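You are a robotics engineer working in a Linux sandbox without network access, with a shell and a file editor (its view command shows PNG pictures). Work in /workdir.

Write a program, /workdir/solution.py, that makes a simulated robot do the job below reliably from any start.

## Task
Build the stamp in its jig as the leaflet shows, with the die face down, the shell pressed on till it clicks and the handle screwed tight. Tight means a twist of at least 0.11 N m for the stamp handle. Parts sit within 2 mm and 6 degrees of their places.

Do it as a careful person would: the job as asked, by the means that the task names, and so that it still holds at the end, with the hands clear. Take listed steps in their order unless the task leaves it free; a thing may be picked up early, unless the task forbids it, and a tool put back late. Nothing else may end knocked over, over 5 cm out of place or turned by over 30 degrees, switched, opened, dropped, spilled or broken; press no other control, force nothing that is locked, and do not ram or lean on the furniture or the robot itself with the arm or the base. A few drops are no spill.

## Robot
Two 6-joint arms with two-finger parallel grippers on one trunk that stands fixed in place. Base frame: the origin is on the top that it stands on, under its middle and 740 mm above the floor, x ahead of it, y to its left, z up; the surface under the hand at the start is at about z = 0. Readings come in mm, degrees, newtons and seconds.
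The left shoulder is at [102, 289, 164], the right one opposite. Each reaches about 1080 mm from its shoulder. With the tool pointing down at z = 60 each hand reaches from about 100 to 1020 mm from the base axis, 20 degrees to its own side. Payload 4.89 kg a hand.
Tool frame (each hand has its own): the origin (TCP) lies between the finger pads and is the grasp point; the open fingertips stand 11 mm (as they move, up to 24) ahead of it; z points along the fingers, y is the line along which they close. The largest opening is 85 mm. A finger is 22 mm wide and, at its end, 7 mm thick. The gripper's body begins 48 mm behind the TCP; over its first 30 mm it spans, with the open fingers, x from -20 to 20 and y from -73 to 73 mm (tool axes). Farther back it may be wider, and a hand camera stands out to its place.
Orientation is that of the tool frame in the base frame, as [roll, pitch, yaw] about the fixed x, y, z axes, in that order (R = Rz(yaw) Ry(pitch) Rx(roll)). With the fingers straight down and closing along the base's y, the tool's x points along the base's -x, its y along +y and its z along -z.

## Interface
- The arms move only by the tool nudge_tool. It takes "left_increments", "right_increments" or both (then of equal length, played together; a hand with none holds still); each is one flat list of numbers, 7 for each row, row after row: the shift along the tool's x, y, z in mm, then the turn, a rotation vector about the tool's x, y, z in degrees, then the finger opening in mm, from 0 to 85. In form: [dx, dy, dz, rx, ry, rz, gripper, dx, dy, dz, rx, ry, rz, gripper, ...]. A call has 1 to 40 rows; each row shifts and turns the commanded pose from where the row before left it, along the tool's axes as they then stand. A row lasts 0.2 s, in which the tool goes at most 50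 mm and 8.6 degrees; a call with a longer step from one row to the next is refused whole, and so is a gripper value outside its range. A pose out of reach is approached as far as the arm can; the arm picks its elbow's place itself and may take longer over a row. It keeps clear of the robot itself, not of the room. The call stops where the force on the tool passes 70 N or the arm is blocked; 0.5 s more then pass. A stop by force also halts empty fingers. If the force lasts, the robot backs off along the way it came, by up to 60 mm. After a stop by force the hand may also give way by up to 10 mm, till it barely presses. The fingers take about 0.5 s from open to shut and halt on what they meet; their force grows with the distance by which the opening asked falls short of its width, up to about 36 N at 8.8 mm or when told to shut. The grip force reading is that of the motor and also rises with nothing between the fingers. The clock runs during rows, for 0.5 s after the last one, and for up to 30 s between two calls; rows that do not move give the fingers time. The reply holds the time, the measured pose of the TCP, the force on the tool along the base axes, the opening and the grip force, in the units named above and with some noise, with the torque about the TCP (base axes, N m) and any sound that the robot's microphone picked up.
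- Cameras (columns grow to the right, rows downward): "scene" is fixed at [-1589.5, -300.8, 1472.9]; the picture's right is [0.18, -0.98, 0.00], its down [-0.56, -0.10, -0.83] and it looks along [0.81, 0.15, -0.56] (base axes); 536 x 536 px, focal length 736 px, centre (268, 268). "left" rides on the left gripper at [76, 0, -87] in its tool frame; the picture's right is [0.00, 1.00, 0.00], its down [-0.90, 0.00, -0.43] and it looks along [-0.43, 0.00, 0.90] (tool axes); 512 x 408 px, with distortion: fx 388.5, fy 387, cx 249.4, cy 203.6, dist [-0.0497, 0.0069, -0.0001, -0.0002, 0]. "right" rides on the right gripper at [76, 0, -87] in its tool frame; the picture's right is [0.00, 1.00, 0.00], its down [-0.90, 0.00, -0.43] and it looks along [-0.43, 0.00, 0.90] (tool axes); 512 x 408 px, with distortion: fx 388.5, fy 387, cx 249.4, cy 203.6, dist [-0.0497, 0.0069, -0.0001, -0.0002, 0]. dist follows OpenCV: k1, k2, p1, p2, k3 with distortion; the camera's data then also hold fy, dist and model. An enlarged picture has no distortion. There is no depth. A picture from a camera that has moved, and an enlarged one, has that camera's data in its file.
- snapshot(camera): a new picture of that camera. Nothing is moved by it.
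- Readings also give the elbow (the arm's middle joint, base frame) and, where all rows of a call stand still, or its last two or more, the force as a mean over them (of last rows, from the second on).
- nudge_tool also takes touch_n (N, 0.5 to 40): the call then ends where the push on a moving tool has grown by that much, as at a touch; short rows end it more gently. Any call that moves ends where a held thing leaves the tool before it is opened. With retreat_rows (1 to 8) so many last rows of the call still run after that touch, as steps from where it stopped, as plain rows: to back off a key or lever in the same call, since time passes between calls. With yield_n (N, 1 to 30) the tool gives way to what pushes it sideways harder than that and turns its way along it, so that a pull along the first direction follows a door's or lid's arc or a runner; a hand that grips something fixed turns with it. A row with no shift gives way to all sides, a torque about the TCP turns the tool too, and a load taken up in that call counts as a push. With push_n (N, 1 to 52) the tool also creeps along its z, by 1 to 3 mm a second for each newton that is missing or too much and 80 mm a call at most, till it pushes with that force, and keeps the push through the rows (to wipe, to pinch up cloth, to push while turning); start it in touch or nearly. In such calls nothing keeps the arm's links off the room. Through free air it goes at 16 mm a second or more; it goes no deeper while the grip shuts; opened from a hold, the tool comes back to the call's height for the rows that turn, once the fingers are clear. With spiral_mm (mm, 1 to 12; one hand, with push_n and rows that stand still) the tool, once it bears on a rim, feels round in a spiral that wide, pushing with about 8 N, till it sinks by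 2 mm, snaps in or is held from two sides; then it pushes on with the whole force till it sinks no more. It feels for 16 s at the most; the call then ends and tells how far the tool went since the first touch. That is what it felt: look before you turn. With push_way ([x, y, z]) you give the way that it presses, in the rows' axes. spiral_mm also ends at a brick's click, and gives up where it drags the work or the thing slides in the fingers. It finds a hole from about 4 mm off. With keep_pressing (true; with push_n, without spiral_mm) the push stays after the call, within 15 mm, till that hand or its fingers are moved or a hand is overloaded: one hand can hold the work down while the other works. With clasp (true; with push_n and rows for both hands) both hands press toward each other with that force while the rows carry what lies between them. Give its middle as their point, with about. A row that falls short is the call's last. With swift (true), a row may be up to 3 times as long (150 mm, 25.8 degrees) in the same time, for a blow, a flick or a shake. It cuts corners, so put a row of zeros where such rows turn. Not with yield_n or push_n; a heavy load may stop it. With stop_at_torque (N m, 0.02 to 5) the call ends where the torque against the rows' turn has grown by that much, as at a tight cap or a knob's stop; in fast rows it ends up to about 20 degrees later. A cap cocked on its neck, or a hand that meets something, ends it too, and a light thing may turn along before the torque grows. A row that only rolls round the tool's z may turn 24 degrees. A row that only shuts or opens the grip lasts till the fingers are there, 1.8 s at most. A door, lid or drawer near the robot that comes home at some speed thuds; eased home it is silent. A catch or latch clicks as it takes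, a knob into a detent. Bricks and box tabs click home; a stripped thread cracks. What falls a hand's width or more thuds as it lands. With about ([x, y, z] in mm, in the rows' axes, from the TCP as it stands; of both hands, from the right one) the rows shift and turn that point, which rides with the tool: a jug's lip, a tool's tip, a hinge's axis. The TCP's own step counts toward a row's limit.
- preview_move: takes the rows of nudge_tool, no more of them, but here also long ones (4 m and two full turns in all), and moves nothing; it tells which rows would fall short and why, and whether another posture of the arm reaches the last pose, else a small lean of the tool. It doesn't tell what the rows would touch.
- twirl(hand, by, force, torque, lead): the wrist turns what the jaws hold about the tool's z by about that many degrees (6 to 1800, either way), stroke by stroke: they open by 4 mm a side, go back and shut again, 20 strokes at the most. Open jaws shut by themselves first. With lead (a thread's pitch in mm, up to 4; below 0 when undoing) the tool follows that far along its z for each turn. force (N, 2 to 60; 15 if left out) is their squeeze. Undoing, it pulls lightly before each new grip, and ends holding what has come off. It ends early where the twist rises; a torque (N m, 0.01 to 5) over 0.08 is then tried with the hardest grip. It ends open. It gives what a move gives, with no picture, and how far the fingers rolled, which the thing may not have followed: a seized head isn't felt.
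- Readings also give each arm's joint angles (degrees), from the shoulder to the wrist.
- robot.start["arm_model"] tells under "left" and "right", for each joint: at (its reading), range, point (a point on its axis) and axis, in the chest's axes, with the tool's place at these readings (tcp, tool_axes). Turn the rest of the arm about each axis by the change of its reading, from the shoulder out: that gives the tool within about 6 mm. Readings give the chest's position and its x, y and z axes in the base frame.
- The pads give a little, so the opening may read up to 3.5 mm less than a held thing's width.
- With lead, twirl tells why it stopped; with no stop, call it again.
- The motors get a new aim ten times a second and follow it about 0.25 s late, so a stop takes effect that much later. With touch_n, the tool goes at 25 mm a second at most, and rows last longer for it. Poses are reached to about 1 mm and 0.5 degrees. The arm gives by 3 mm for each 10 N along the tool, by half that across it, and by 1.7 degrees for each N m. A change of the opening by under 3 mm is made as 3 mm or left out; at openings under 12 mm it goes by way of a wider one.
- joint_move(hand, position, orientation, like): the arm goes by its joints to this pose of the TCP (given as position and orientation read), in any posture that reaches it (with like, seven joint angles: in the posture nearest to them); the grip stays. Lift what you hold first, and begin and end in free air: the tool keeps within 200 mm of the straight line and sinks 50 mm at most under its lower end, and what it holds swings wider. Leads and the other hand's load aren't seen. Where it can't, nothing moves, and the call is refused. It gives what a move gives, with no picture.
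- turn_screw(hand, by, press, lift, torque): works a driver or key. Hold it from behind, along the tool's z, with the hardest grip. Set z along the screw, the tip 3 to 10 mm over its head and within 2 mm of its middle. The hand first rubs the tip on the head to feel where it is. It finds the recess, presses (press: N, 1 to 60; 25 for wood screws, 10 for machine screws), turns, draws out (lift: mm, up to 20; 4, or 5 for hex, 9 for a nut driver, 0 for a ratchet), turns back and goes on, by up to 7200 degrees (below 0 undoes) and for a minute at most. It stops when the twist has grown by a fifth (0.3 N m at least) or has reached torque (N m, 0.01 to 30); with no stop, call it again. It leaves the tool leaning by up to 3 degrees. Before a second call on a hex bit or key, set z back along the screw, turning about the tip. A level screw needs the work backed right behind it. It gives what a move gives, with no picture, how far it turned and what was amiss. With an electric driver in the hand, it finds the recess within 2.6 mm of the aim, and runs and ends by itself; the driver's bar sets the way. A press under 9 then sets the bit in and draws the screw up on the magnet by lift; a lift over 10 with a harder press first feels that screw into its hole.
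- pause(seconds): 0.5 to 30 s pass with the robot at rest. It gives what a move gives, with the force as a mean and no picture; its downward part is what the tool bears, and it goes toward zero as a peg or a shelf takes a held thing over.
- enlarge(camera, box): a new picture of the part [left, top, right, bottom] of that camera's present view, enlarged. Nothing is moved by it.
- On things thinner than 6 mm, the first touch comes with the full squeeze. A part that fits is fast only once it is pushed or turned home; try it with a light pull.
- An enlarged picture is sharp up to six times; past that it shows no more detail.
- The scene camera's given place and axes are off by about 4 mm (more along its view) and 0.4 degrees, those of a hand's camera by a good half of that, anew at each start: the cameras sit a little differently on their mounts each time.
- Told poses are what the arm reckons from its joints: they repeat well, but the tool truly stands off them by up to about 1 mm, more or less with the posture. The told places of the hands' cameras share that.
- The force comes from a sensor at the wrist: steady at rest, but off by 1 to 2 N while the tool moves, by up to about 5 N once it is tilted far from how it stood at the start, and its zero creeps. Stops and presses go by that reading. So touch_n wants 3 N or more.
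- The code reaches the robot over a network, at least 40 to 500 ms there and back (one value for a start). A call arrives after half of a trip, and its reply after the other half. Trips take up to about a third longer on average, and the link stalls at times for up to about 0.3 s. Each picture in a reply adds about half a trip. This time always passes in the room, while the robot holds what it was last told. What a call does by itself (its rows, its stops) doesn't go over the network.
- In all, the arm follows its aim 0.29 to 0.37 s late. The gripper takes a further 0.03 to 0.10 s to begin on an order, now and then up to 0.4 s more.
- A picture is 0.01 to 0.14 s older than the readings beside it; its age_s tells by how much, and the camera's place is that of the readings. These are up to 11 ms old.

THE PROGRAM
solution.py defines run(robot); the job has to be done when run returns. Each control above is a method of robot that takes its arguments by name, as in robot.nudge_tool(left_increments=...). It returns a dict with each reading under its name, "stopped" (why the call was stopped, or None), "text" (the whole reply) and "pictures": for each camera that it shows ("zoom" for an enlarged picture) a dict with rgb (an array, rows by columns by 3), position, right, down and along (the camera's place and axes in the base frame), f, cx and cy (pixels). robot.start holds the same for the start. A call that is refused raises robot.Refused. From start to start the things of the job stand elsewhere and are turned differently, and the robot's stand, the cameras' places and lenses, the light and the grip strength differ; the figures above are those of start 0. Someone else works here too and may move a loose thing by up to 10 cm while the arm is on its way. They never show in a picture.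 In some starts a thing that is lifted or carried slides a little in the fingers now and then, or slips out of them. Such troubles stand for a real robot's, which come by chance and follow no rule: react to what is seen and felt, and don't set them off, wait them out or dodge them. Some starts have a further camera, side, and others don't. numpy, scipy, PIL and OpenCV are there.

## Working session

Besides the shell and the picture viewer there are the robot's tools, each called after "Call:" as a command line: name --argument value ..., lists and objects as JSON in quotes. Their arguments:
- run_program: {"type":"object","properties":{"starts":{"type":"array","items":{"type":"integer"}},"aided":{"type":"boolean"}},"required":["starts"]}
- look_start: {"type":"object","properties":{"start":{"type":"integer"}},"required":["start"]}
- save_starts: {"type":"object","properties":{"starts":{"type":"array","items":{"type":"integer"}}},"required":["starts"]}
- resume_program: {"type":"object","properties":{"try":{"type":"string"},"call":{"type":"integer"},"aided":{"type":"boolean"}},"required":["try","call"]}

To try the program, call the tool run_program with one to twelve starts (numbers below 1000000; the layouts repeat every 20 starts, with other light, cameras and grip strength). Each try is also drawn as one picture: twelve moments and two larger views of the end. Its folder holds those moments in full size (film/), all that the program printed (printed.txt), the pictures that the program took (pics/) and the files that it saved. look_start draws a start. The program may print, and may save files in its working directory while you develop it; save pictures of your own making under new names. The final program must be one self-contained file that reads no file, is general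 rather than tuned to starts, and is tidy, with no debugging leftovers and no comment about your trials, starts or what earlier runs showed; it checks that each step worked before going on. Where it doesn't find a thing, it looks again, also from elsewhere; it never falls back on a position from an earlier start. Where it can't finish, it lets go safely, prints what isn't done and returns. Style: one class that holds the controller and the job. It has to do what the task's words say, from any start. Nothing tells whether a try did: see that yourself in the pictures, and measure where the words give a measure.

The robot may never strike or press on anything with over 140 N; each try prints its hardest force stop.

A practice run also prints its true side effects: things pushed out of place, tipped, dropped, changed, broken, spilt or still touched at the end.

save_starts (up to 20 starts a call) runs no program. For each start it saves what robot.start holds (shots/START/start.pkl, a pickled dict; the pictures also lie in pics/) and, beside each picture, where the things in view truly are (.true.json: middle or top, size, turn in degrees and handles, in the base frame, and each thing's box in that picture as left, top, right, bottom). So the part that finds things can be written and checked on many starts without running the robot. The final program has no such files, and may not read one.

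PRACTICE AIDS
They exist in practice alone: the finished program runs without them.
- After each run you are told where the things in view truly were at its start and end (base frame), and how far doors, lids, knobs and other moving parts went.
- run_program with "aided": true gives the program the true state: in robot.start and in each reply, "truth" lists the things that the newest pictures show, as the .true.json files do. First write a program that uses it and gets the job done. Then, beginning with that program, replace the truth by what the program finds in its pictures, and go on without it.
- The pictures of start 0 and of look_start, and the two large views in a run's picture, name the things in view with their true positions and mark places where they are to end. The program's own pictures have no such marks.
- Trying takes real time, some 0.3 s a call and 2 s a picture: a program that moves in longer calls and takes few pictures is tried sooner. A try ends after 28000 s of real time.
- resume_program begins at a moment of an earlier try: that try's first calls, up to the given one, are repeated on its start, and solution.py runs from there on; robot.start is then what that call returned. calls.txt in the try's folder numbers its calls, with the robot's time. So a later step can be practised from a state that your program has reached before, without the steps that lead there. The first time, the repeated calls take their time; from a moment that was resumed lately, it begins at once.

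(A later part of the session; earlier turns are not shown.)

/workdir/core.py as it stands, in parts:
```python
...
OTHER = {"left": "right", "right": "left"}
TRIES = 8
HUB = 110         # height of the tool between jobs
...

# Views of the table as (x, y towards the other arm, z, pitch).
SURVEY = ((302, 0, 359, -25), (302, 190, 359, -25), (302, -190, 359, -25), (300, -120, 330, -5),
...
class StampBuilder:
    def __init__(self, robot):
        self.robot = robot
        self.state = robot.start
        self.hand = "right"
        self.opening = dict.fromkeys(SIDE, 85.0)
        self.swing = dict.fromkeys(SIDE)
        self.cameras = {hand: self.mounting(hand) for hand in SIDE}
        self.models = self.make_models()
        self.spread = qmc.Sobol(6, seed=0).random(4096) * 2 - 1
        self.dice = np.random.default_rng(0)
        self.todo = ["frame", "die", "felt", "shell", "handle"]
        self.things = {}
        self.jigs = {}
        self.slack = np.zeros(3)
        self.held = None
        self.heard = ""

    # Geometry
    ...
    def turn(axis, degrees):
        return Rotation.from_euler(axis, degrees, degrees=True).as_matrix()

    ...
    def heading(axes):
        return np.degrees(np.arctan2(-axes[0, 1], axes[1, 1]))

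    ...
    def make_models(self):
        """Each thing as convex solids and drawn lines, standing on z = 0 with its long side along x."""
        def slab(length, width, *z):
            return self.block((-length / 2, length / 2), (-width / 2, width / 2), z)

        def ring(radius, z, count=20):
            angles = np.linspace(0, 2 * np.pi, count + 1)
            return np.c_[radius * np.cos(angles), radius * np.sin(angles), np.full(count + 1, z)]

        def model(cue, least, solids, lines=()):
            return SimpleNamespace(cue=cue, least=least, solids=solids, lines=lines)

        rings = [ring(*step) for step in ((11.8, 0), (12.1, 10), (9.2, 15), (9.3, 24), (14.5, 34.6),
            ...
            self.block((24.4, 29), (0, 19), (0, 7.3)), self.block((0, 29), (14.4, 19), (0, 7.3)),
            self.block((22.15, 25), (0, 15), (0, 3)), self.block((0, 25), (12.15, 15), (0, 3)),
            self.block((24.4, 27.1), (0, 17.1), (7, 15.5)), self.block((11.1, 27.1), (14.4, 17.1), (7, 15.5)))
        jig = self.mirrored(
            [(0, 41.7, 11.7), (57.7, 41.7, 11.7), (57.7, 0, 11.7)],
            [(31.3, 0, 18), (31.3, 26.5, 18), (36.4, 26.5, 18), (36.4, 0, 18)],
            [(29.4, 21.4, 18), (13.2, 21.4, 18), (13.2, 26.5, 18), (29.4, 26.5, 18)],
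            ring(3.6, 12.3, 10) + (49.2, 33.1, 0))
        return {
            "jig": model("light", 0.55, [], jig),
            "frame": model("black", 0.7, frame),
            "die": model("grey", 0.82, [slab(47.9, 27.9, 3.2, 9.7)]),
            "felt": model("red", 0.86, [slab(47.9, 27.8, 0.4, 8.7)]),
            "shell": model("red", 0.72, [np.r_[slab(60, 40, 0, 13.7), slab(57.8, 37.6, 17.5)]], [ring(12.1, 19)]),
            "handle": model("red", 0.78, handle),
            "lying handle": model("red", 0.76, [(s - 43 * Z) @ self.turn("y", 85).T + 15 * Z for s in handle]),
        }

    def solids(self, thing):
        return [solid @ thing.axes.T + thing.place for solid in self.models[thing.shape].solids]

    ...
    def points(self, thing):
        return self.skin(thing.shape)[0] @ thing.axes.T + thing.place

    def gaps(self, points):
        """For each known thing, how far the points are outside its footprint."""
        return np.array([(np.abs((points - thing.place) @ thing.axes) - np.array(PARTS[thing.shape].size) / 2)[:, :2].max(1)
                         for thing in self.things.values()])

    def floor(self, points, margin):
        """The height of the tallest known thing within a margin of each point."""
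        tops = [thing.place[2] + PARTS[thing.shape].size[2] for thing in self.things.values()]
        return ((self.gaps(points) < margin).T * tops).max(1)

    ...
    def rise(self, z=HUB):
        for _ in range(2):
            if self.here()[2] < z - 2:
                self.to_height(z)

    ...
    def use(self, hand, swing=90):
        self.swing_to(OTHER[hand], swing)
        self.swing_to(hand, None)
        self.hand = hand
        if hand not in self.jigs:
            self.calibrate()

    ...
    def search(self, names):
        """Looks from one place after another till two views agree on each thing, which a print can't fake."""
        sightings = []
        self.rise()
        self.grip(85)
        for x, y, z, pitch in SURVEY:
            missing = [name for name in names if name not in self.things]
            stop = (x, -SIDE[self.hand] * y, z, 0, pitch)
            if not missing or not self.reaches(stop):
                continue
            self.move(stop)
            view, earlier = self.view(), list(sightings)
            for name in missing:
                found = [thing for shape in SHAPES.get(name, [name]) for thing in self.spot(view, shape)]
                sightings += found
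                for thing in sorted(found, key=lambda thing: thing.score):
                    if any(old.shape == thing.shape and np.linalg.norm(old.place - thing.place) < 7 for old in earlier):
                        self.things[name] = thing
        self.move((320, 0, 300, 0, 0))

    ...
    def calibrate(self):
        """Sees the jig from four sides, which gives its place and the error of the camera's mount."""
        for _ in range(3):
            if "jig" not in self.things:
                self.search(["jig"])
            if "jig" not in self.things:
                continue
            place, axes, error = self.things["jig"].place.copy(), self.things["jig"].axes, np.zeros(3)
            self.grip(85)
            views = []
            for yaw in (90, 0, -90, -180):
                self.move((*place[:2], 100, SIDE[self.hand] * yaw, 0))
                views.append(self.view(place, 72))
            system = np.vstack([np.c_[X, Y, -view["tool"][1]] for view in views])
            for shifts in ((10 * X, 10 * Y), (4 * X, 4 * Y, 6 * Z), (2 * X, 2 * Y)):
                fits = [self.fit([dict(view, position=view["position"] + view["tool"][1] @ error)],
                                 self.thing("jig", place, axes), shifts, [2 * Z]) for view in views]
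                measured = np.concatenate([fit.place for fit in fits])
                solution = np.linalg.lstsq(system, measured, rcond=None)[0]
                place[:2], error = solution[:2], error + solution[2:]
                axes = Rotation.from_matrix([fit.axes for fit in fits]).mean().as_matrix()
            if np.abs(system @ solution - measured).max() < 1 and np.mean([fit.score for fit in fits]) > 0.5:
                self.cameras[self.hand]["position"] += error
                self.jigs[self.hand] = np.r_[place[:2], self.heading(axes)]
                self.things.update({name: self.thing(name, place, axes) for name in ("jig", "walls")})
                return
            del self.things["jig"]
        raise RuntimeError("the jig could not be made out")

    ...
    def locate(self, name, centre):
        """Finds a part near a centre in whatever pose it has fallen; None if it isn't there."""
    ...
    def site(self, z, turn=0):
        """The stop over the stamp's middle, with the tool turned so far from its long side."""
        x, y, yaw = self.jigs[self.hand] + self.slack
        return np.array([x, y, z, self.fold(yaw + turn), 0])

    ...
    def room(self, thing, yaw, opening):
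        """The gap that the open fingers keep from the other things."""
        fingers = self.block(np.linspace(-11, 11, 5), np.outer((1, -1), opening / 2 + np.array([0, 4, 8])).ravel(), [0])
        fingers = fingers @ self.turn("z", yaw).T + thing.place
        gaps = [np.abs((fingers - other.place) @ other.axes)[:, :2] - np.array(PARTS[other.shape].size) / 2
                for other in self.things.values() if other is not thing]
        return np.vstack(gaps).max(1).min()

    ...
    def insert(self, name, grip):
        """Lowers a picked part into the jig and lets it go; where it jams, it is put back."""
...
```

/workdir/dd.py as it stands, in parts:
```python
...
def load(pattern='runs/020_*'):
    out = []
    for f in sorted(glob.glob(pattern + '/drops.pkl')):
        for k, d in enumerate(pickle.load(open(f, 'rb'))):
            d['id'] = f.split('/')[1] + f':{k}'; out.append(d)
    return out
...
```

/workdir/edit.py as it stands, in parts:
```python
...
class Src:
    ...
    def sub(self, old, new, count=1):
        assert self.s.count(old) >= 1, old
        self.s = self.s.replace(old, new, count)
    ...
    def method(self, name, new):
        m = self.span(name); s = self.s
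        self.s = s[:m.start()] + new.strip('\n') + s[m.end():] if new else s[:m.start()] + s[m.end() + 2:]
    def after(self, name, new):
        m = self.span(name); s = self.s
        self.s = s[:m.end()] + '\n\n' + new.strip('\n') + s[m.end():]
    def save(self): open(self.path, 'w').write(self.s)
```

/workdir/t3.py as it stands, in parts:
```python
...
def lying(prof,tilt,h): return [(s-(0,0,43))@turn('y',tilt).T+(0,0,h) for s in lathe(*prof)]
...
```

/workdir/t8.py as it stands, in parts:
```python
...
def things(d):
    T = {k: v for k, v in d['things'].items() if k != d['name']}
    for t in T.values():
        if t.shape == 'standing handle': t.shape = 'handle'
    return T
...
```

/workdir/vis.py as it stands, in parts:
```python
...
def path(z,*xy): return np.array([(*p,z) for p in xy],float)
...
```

```bash
cd /workdir && cat dev.py edit.py drop1.py dd.py t8.py lg.sh sm.sh; ls
```

```text
# ---------------- development wrapper ----------------
def _dev():
    import time, functools, pickle
    S = StampBuilder; log = open('log.txt', 'w', buffering=1); depth = [0]; truth = {}; count = [0]
    def short(v):
        if isinstance(v, SimpleNamespace):
            d = dict(vars(v))
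            if 'axes' in d: d['yaw'] = S.heading(d.pop('axes'))
            return '<' + ' '.join(f'{k}={short(x)}' for k, x in d.items()) + '>'
        if isinstance(v, dict): return 'view' if 'rgb' in v else str(v)
        if isinstance(v, (list, tuple, np.ndarray)): return '[' + ','.join(short(x) for x in v) + ']'
        if isinstance(v, (float, np.floating)): return f'{v:.2f}'.rstrip('0').rstrip('.')
        return str(v)
    def say(*a): print('  ' * depth[0] + ' '.join(map(str, a)), file=log)
    def tr(name):
        for k, t in truth.items():
            if name.split()[-1] in k and ('stamp' in k or 'felt' in k): return f"true {t['centre']} y{t['yaw']} t{t['tilt']}"
        return ''
    def wrap(name):
        f = getattr(S, name)
        @functools.wraps(f)
        def g(self, *a, **k):
            say(f'{name}({",".join(short(x) for x in a)}) t={self.state["time"]} #{count[0]}'); depth[0] += 1
            try: r = f(self, *a, **k)
            finally: depth[0] -= 1
            say(f'<{name} -> {short(r)} @{short(self.here())} w={self.read("grip_width")}')
            return r
        setattr(S, name, g)
    for n in globals().get('WRAP', 'install pick insert seated probe click search calibrate swing_to carry let_go set_down lay_out_handle stand_handle set_on_stud screw tighten settle look_at choose_grip seize rescue locate clear_away turn_over twist_held').split():
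        if hasattr(S, n): wrap(n)
    fit0 = S.fit
    def fit(self, view, shape, *a, **k):
        r = fit0(self, view, shape, *a, **k)
        if 'dist' not in view and shape != 'jig' or 'dist' in view and r.score > self.models[shape].least:
            say('spot' if 'dist' in view else 'fit', short(r), 'from', short(a[0]), tr(shape), f'#{count[0]}')
        if 'dist' not in view and shape != 'jig':
            im = view['rgb'][..., ::-1].copy(); hid = self.hidden(view, a[4] if len(a) > 4 else k.get('screens', ()))
            for u in self.outline(view, shape, r.place, r.axes)[1]:
                ok = self.sample(hid, [[u]])[0, 0] == 0
                cv2.circle(im, tuple(int(c) for c in u * 16), 16, (0, 255, 0) if ok else (255, 0, 255), -1, cv2.LINE_AA, 4)
            cv2.putText(im, f'{count[0]} {shape} {r.score:.2f}', (3, im.shape[0] - 6), 0, .6, (0, 255, 255), 2)
            cv2.imwrite(f'fit{count[0]:03d}.jpg', im)
            pickle.dump((view, shape, a, k, dict(truth)), open(f'fit{count[0]:03d}.pkl', 'wb'))
        return r
    S.fit = fit
    class Link:
        def __init__(s, robot): s.r = robot; s.start = robot.start; s.Refused = robot.Refused
        def __getattr__(s, k):
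            f = getattr(s.r, k)
            def g(**a):
                r = f(**a); count[0] += 1
                for t in r.get('truth', []): truth[t['name']] = t
                h = 'left' if 'left_increments' in a or a.get('hand') == 'left' else 'right'
                if k != 'preview_move' and (r.get('stopped') or r.get('heard') or 'reach' in r['text'] or k == 'twirl'):
                    say('!', k, f'#{count[0]}', str(r.get('stopped'))[:110], r.get('heard') or '', r.get(h + '_position'), 'F', r.get(h + '_contact_force'), 'w', r.get(h + '_grip_width'), r.get('fingers rolled', ''), 'SHORT ' + r['text'][r['text'].find('reach') - 80:][:200].replace('\n', ' ') if 'reach' in r['text'] else '')
                return r
            return g
    def run(robot):
        t0 = time.process_time(); b = S(Link(robot))
        try: b.build()
        finally: say('cpu', time.process_time() - t0, b.jigs)
    return run
run = _dev()
import re
class Src:
    def __init__(self, path='core.py'): self.path = path; self.s = open(path).read()
    def sub(self, old, new, count=1):
        assert self.s.count(old) >= 1, old
        self.s = self.s.replace(old, new, count)
    def span(self, name):
        m = re.search(r'(    @staticmethod\n)?    def %s\(.*?(?=\n\n    (?:def |@static|# )|\n\n\ndef )' % name, self.s, re.S)
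        assert m, name
        return m
    def method(self, name, new):
        m = self.span(name); s = self.s
        self.s = s[:m.start()] + new.strip('\n') + s[m.end():] if new else s[:m.start()] + s[m.end() + 2:]
    def after(self, name, new):
        m = self.span(name); s = self.s
        self.s = s[:m.end()] + '\n\n' + new.strip('\n') + s[m.end():]
    def save(self): open(self.path, 'w').write(self.s)


# ---------------- drop experiment with truth-based rescue ----------------
def _exp():
    import pickle, time
    S = StampBuilder
    truth = {}
    NAME = {'frame': 'stamp frame', 'die': 'stamp die', 'felt': 'ink felt', 'shell': 'stamp shell', 'handle': 'stamp handle'}
    class Link:
        def __init__(s, robot): s.r = robot; s.start = robot.start; s.Refused = robot.Refused
        def __getattr__(s, k):
            f = getattr(s.r, k)
            def g(**a):
                r = f(**a)
                for t in r.get('truth', []): truth[t['name']] = t
                return r
            return g
    data = []
    def around(b, centre):
        views = []
        b.rise(); b.opening[b.hand] = 85
        for yaw in (-115, -60, 0, 60, 115):
            b.move((*(centre[:2] + 60 * b.attitude(yaw)[:2, 0]), 130, yaw, 0))
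            views.append(b.view())
        return views
    def drops(b, name, rng, n):
        for k in range(n):
            if not b.pick(name): b.forget(); continue
            origin = b.held.origin.copy(); rest = origin[2]; shape = b.held.shape
            up = STUD + 6 if name == 'handle' else CARRY
            site = b.site(rest + up, 90 if name != 'frame' else 0)
            if rng.random() < 0.25: off = rng.normal(0, [2.5, 2.5, 0, 3, 0])
            else: off = rng.uniform(-1, 1, 5) * (55, 68, 0, 35, 0)
            if not b.carry(up, site + off): b.forget(); continue
            b.grip(b.held.width + 6); b.held = None
            views = around(b, b.site(0))
            t = truth[NAME[name]]
            print('DROP', name, off.round(0), '->', np.round(np.array(t['centre']) - b.site(0)[:3], 0), t['yaw'], 'tilt', t['tilt'], 'frame', truth['stamp frame']['centre'], truth['stamp frame']['tilt'])
            data.append(dict(name=name, views=views, truth=dict(truth), things=dict(b.things), todo=list(b.todo), jig=b.jigs[b.hand], centre=b.site(0)))
            pickle.dump(data, open('drops.pkl', 'wb'))
            c = np.array(t['centre'])
            if name in ('die', 'felt', 'frame', 'shell') and np.linalg.norm(c[:2] - b.site(0)[:2]) < 2 and t['tilt'] < 3 and c[2] < PARTS[name].seat + t['size'][2] / 2 + 1.5:
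                return True
            if name == 'handle': return
            size = t['size']; ok = False
            for turn, w in ((0, size[1]), (90, size[0]), (0, size[1])):
                t = truth[NAME[name]]; c = np.array(t['centre'])
                yaw = b.fold(t['yaw'] + turn)
                b.opening[b.hand] = w + 12
                low = max(c[2] - size[2] / 2 + 2, 2) + b.tip(w)
                b.move((*c[:2], HUB, yaw, 0), (*c[:2], low + 30, yaw, 0))
                if not b.to_height(low, 3, touch_n=4): b.shift(2.5 * Z)
                b.grip(w - 10)
                got = b.read('grip_width')
                if w - 7 < got < w + 6:
                    z = b.here()[2]
                    b.to_height(z + 40, 10); b.move(np.r_[origin[:2], z + 40, yaw, 0], step=25)
                    b.to_height(15, 2, touch_n=4); b.grip(w + 18); b.rise(); b.view()
                    t = truth[NAME[name]]
                    print('   rescue', turn, got, t['centre'], t['tilt'])
                    if np.linalg.norm(np.array(t['centre'][:2]) - origin[:2]) < 30: ok = True; break
                else:
                    b.grip(w + 12); b.rise(); b.view(); print('   miss', turn, got)
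            if not ok or t['tilt'] > 45: raise RuntimeError('lost')
            b.things[name] = SimpleNamespace(shape=shape, place=np.array([*t['centre'][:2], 0.]), axes=b.turn('z', t['yaw']))
    def run(robot):
        b = S(Link(robot)); rng = np.random.default_rng(int(abs(robot.start['left_position'][0] * 977 + robot.start['pictures']['left']['rgb'].sum()) % 1e6))
        try:
            for hand in SIDE: b.move((*b.here(hand)[:2], 400, 0, 0), hand=hand)
            b.use('right')
            for name, n in (('frame', 2), ('die', 4), ('felt', 2), ('shell', 2)):
                if drops(b, name, rng, n):
                    x, y, yaw = b.jigs[b.hand]
                    b.things[name] = SimpleNamespace(shape=name, place=np.array([x, y, PARTS[name].seat]), axes=b.turn("z", yaw)); b.seated(name)
                else: b.install(name)
                if name == 'shell': b.click()
                b.todo.remove(name)
            drops(b, 'handle', rng, 1)
        except RuntimeError as e: print('END', e)
    return run
run = _exp()
import pickle, glob, numpy as np, cv2, sys
import core
from mont import mont
def load(pattern='runs/020_*'):
    out = []
    for f in sorted(glob.glob(pattern + '/drops.pkl')):
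        for k, d in enumerate(pickle.load(open(f, 'rb'))):
            d['id'] = f.split('/')[1] + f':{k}'; out.append(d)
    return out
if __name__ == '__main__':
    D = load(); ims = []; labs = []
    for d in D:
        for v in (d['views'][1], d['views'][4]):
            c = core.StampBuilder.project(v, np.r_[d['centre'][:2], 15.]).astype(int)
            ims.append(v['rgb'][max(c[1]-130,0):c[1]+130, c[0]-150:c[0]+150, ::-1].copy()); labs.append(d['id'][4:] + ' ' + d['name'])
    mont(ims, 6, '/tmp/m.png', 300, labs); print(len(D))
from dd import *
from core import *
import time
NAME = {'frame': 'stamp frame', 'die': 'stamp die', 'felt': 'ink felt', 'shell': 'stamp shell', 'handle': 'stamp handle'}
class B(StampBuilder):
    def __init__(self):
        self.models = self.make_models(); self.spread = qmc.Sobol(6, seed=0).random(4096) * 2 - 1
        self.dice = np.random.default_rng(0)
MID = {'frame': 8, 'die': 5, 'felt': 4.5, 'shell': 13.4, 'handle': 28}
def line(b, d, r):
    t = d['truth'][NAME[d['name']]]
    c = r.place + r.axes[:, 2] * MID[d['name']]
    tilt = np.degrees(np.arccos(np.clip(r.axes[2, 2], -1, 1)))
    return f"s {r.score:.2f} err {np.round(c - t['centre'], 1)} tilt {tilt:.0f}/{t['tilt']}"
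def overlay(b, d, r, k):
    v = d['views'][min(k, len(d['views']) - 1)]; im = v['rgb'][..., ::-1].copy()
    for u in b.outline(v, r.shape, r.place, r.axes)[1]: cv2.circle(im, tuple(int(c) for c in u * 16), 8, (0, 255, 0), -1, cv2.LINE_AA, 4)
    c = np.clip(b.project(v, np.array(d['truth'][NAME[d['name']]]['centre'])).astype(int), 70, (440, 335))
    return im[c[1]-70:c[1]+70, c[0]-70:c[0]+70]
def things(d):
    T = {k: v for k, v in d['things'].items() if k != d['name']}
    for t in T.values():
        if t.shape == 'standing handle': t.shape = 'handle'
    return T
if __name__ == '__main__':
    b = B(); ims = []; labs = []
    for d in load(sys.argv[1] if len(sys.argv) > 1 else 'runs/020_*'):
        b.things = things(d)
        t0 = time.time()
        R = b.pose(d['views'], d['name'], d['centre'])
        R.sort(key=lambda r: -r.axes[2, 2])
        print(f"{d['id'][4:]:10} {d['name']:6}", ' | '.join(line(b, d, r) for r in R), f'{time.time() - t0:.1f}s')
        r = max(R, key=lambda r: r.score)
        for k in (1, 4): ims.append(overlay(b, d, r, k)); labs.append(d['id'][4:])
    mont(ims, 8, '/tmp/m.png', 220, labs)
#!/bin/bash
# compact log: lg.sh RUN
grep -vE "swing_to|^ *(spot|search|<search|settle\(|steady\(|look_at|<look_at|choose_grip|seize\(|probe\(|pick\(|<pick|<insert|<let_go|set_down|<install)" $1/log.txt | sed -e 's/stopped in row \([0-9]*\) ([a-z]* hand): the force on the tool changed\([^[]*\)/touch /' -e 's/^ *//' -e 's/shape=//g' -e 's/nudge_tool //' | cut -c1-${2:-170}
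#!/bin/bash
# summary of dev logs: only troubles
for d in "$@"; do echo "== $d $(cat $d/printed.txt | tail -1)"; grep -E "^ *(! |<seated -> False|<look_at -> None|swing_to\((left|right),(-30|120)|<seize -> False|<carry -> False|<settle -> False|<tighten|set_down\(|rescue|<locate|turn_over)" $d/log.txt | grep -vE "changed by as much|twirl .* None|snap" | sed -e 's/^ *//' -e 's/the commanded pose.*one//' -e 's/nudge_tool //' -e 's/stopped in row //' -e 's/ hand)//' | cut -c1-130; done
__pycache__
base.py
cal.pkl
col.py
core.py
core_017.py
core_021.py
dd.py
dev.py
drop1.py
ds.py
edit.py
lg.sh
lib.py
log.txt
mont.py
pics
pr.sh
room.py
runs
shots
sm.sh
sol_017.py
solution.py
start0
t1.py
t2.py
t3.py
t4.py
t5.py
t6.py
t7.py
t8.py
tab.py
tri.py
tri2.py
vis.py
```

```bash
cd /workdir && grep -h -E "pop|snap" runs/021_*/log.txt | sed -e 's/^ *//' | cut -c1-200 | awk '{$3="";print}' | cut -c1-150 | sort | uniq | head -8; ls runs | tail -15; grep -h "heard\|microphone" -r runs/021_11*/calls.txt | head -3; python3 - <<'E'
import json,glob
f=sorted(glob.glob('shots/3/pics/*scene*.true.json'))[0]
for t in json.load(open(f)): print({k:v for k,v in t.items() if k!='box'})
E
```

```text
! nudge_tool  None snap [240.2, -101.5, 59.4] F [-1.4, 1.7, 21.7] w 27.9
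! nudge_tool  None snap [240.5, -0.9, 59.2] F [-1.4, 2.8, 21.0] w 30.3
! nudge_tool  None snap [291.0, -49.8, 59.3] F [-1.5, -0.7, 18.9] w 30.4
! nudge_tool  None snap [291.5, -50.0, 59.3] F [-3.5, -2.1, 19.8] w 30.8
! nudge_tool  None snap [291.5, 2.0, 58.4] F [-3.4, -1.4, 17.0] w 32.3
! nudge_tool  None snap [291.6, 1.2, 59.3] F [-2.6, -0.2, 25.3] w 28.3
! nudge_tool  None snap [339.5, 0.5, 59.1] F [0.1, -1.2, 18.0] w 30.9
! nudge_tool  None snap [340.9, -99.1, 59.9] F [-4.8, 0.0, 21.0] w 27.2
020_start4
020_start5
020_start6
021_start10
021_start11
021_start12
021_start13
021_start14
021_start15
021_start16
021_start5
021_start6
021_start7
021_start8
021_start9grep: runs/021_11*/calls.txt: No such file or directory
Traceback (most recent call last):
  File "<stdin>", line 3, in <module>
AttributeError: 'str' object has no attribute 'items'
```

```bash
cd /workdir && grep -h -E "pop" runs/021_*/log.txt | sed -e 's/^ *//' | cut -c1-260 | head -4; head -c 1500 $(ls shots/3/pics/*scene*.true.json | head -1); echo; cat mont.py | head -30
```

```text
! twirl #194 it has come off its thread and is still held pop [240.4, -0.3, 100.6] F [0.2, 0.3, 0.8] w 29.2 302.0 
! twirl #227 it has come off its thread and is still held pop [340.7, -0.4, 101.5] F [0.4, -0.1, 0.3] w 29.1 431.0 
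{"time_s": 0.0, "things": [{"name": "stamp frame", "centre": [211.0, -190.0, 8.0], "size": [58.0, 38.0, 16.0], "yaw": 18.0, "tilt": 0, "foot_top_z": [0.0, 16.0], "box": [293, 265, 307, 280]}, {"name": "stamp die", "centre": [274.0, 231.0, 5.0], "size": [48.0, 28.0, 10.0], "yaw": 75.0, "tilt": 0, "foot_top_z": [0.0, 10.0], "box": [197, 266, 210, 274]}, {"name": "ink felt", "centre": [354.0, -150.0, 5.0], "size": [48.0, 28.0, 9.0], "yaw": -32.0, "tilt": 0, "foot_top_z": [0.0, 9.0], "box": [281, 240, 291, 251]}, {"name": "stamp shell", "centre": [45.0, -110.0, 14.0], "size": [60.0, 40.0, 27.0], "yaw": -151.0, "tilt": 0, "foot_top_z": [0.0, 27.0], "box": [280, 303, 296, 322]}, {"name": "stamp handle", "centre": [72.0, -261.0, 14.0], "size": [30.0, 30.0, 56.0], "yaw": -84.0, "tilt": 85, "foot_top_z": [-6.0, 34.0], "box": [317, 294, 330, 308]}, {"name": "leaflet", "centre": [544.0, -32.0, 133.0], "size": [420.0, 193.0, 265.0], "yaw": -88.0, "tilt": 0, "foot_top_z": [0.0, 265.0], "box": [198, 156, 304, 237]}, {"name": "box of label rolls", "centre": [600.0, -600.0, 31.0], "size": [90.0, 90.0, 62.0], "yaw": -97.0, "tilt": 0, "foot_top_z": [0.0, 62.0], "box": [353, 180, 372, 203]}]}
import cv2,numpy as np,sys
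def mont(files,cols,out,w=None,labels=None):
    ims=[cv2.imread(f) if isinstance(f,str) else f for f in files]
    if w: ims=[cv2.resize(i,(w,int(i.shape[0]*w/i.shape[1])),interpolation=cv2.INTER_AREA if w<i.shape[1] else cv2.INTER_CUBIC) for i in ims]
    H=max(i.shape[0] for i in ims);W=max(i.shape[1] for i in ims)
    rows=(len(ims)+cols-1)//cols
    o=np.zeros((rows*H,cols*W,3),np.uint8)
    for k,i in enumerate(ims):
        r,c=divmod(k,cols); o[r*H:r*H+i.shape[0],c*W:c*W+i.shape[1]]=i
        if labels: cv2.putText(o,str(labels[k]),(c*W+3,r*H+14),0,0.45,(0,255,255),1)
    cv2.imwrite(out,o)
if __name__=='__main__':
    out,cols,w=sys.argv[1],int(sys.argv[2]),int(sys.argv[3]); fs=sys.argv[4:]
    mont(fs,cols,out,w or None,[f.replace('runs/','').replace('pics/','').replace('.png','')[-34:] for f in fs])
```

```bash
cd /workdir && python3 - <<'E'
import json,glob,collections
P=collections.defaultdict(list)
for s in range(20):
    T={}
    for f in glob.glob(f'shots/{s}/pics/*.true.json'):
        for t in json.load(open(f))['things']: T[t['name']]=t
    for n,t in T.items(): P[n].append((s,*map(int,t['centre'][:2])))
for n,v in P.items(): print(n,len(v),v if 'stamp' not in n and 'felt' not in n and 'leaflet' not in n else (min(a[1] for a in v),max(a[1] for a in v),min(a[2] for a in v),max(a[2] for a in v)))
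E
```

```text
stamp frame 18 (128, 470, -225, 134)
stamp die 19 (114, 472, -46, 357)
ink felt 18 (131, 473, -246, 344)
stamp shell 18 (45, 471, -268, 208)
stamp handle 18 (72, 463, -274, 83)
leaflet 20 (503, 648, -168, 218)
pack of photo paper 11 [(0, 610, 610), (1, 660, 560), (2, 662, 557), (5, 612, 557), (7, 660, 660), (8, 660, 510), (9, 660, 560), (11, 560, 560), (14, 660, 560), (16, 612, 507), (19, 660, 560)]
box of label rolls 10 [(2, 700, -550), (3, 600, -600), (6, 650, -550), (9, 700, -550), (10, 700, -650), (13, 650, -600), (15, 600, -650), (16, 650, -600), (17, 700, -550), (18, 700, -550)]
```

```bash
cd /workdir && cp core.py core_mid.py && cat > /tmp/e1.py <<'EOF'
import sys; sys.path.insert(0, '/workdir')
from edit import Src
import re
S = Src()
a = S.s.index('TRIES = 8'); b = S.s.index('# Views of the table')
S.s = S.s[:a] + '''TRIES = 12
HUB = 110         # height of the tool between jobs
COLLAR = 28       # top of the frame's collar in the jig
STUD = 46         # top of the shell's stud in the jig
PITCH = 1.25      # of the handle's thread
TWIST = 0.17      # N m
SLANT = 25        # pitch of the tool before it tips a thing over,
TIPPED = -60      # and after

# In the jig, the heights of each part's underside and top, and the opening to feel for that top;
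# the grips in order of preference, as (turn from the long side, width, height of the fingertips).
PARTS = {
    "frame": SimpleNamespace(seat=12, top=COLLAR, feel=46, grips=((90, 54.2, 9.3), (0, 38, 2.5))),
    "die": SimpleNamespace(seat=12, top=22, feel=16, grips=((90, 48, 4.3), (0, 28, 4.3))),
    "felt": SimpleNamespace(seat=22, top=31, feel=24, grips=((90, 48, 3.5), (0, 28, 3.5))),
    "shell": SimpleNamespace(seat=20.2, top=37.5, feel=30, grips=((90, 60, 5), (0, 40, 5))),
    "handle": SimpleNamespace(seat=38, top=94, feel=4, grips=((0, 30, 35), (90, 30, 35))),
}
SHAPES = {"handle": ("lying handle", "handle")}

''' + S.s[b:]
S.sub('''        self.todo = ["frame", "die", "felt", "shell", "handle"]''', '''        self.todo = list(PARTS)''')
S.sub('''        self.held = None
        self.heard = ""''', '''        self.held = None
        self.left_at = None
        self.heard = ""''')
S.sub('''        def model(cue, least, solids, lines=()):
            return SimpleNamespace(cue=cue, least=least, solids=solids, lines=lines)
''', '''        def model(solids, cue=None, least=1, lines=(), more=(), up=Z):
            return SimpleNamespace(solids=solids, cue=cue, least=least, lines=lines, up=up,
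                                   corners=np.vstack([*solids, *more]))
''')
a = S.s.index('        return {\n            "jig": model('); b = S.s.index('    def solids(self')
S.s = S.s[:a] + '''        plate, lying = slab(116, 84, 0, 12), self.turn("y", 85)
        return {
            "jig": model([], "light", 0.55, jig, [plate]),
            "plate": model([plate]),
            "walls": model([slab(73, 53, 12, 18)]),
            "frame": model(frame, "black", 0.7),
            "die": model([slab(47.9, 27.9, 3.2, 9.7)], "grey", 0.82, more=[slab(44, 24, 0)]),
            "felt": model([slab(47.9, 27.8, 0.4, 8.7)], "red", 0.86),
            "shell": model([np.r_[slab(60, 40, 0, 13.7), slab(57.8, 37.6, 17.5)]], "red", 0.72,
                           [ring(12.1, 19)], [ring(4, 26.7)]),
            "handle": model(handle, "red", 0.78),
            "lying handle": model([(s - 43 * Z) @ lying.T + 15 * Z for s in handle], "red", 0.76, up=lying @ Z),
        }

''' + S.s[b:]
S.sub('"""Each thing as convex solids and drawn lines, standing on z = 0 with its long side along x."""',
      '''"""Each thing on z = 0 with its long side along x: its convex solids, its colour, the least score
        of a sighting, lines drawn on it, and more corners that take up room."""''')
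S.after('solids', '''
    def corners(self, thing):
        return self.models[thing.shape].corners @ thing.axes.T + thing.place

    def middle(self, thing):
        corners = self.models[thing.shape].corners
        return thing.axes @ (corners.min(0) + corners.max(0)) / 2 + thing.place

    def up(self, thing):
        return thing.axes @ self.models[thing.shape].up

    def ready(self, thing):
        """Whether a part stands upright on the table."""
        return self.up(thing)[2] > 0.99 and thing.place[2] < 4

    def stood(self, name, thing):
        """A part as it stands once it has settled upright on the table."""
        return self.thing(name, self.middle(thing) * (1, 1, 0), self.turn("z", self.heading(thing.axes)))
''')
S.method('points', '')
S.method('gaps', '''
    def gaps(self, points):
        """For each known thing, how far the points are outside its footprint."""
        sides = [ConvexHull(self.corners(thing)[:, :2]).equations for thing in self.things.values()]
        return np.array([(points[:, :2] @ side[:, :2].T + side[:, 2]).max(1) for side in sides])
''')
S.sub('tops = [thing.place[2] + PARTS[thing.shape].size[2] for thing in self.things.values()]',
      'tops = [self.corners(thing)[:, 2].max() for thing in self.things.values()]')

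S.method('find', '''
    def find(self, name, near):
        """Where a part is: as remembered, or else near where something went wrong, or else anywhere."""
        thing = self.things.pop(name, None) if near is None else self.locate(name, near)
        for hand in (self.hand, OTHER[self.hand]):
            if thing is None:
                self.use(hand)
                self.search(self.todo)
                thing = self.things.pop(name, None)
                if thing is None:
                    thing = self.locate(name, self.site(0))
                elif near is not None:
                    thing = self.locate(name, thing.place) or thing
        if thing is None:
            raise RuntimeError(f"the {name} is nowhere to be seen")
        return thing
''')
S.sub('''        sightings = []
        self.rise()''', '''        self.things = {name: thing for name, thing in self.things.items() if name not in names}
        sightings = []
        self.rise()''')
S.sub('''            if "jig" not in self.things:
                self.search(["jig"])
            if "jig" not in self.things:
                continue
            place, axes, error = self.things["jig"].place.copy(), self.things["jig"].axes, np.zeros(3)
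''', '''            if "jig" not in self.things:
                self.search(["jig"])
            if "jig" not in self.things:
                continue
            place, axes, error = self.things["jig"].place.copy(), self.things["jig"].axes, np.zeros(3)
''')
S.sub('for name in ("jig", "walls")})', 'for name in ("jig", "plate", "walls")})')
S.save()
EOF
python3 /tmp/e1.py && grep -n "def " core.py | sed -n 1,200p | awk -F'def ' '{printf "%s ", $2}' | sed -e 's/(self[^)]*)://g' | fold -w 200
```

```text
__init__ turn(axis, degrees): heading(axes): fold(degrees, period=180): tip(opening): thing(shape, place, axes): block(x, y, z): mirrored(*pieces): attitude make_models slab(length, width, *z): ring(r
adius, z, count=20): model(solids, cue=None, least=1, lines=(), more=(), up=Z): solids corners middle up ready stood skin gaps floor read tool here call route increments play move reaches shift to_hei
ght rise settle grip swing_to folded(angle): use mounting view project(view, points): sample(image, pixels): cue(view, name): cover hidden(self, view, screens=()): outline agreement fit(self, views, g
uess, shifts, turns=(), screens=()): spot search find calibrate likeness enclose locate pose site go_home forget room choose_grip look_at holding seize release pick carry set_down let_go probe insert 
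seated install click free_spot slanted_grip lay_out_handle stand_handle set_on_stud tighten screw mount_handle build run(robot): 
```

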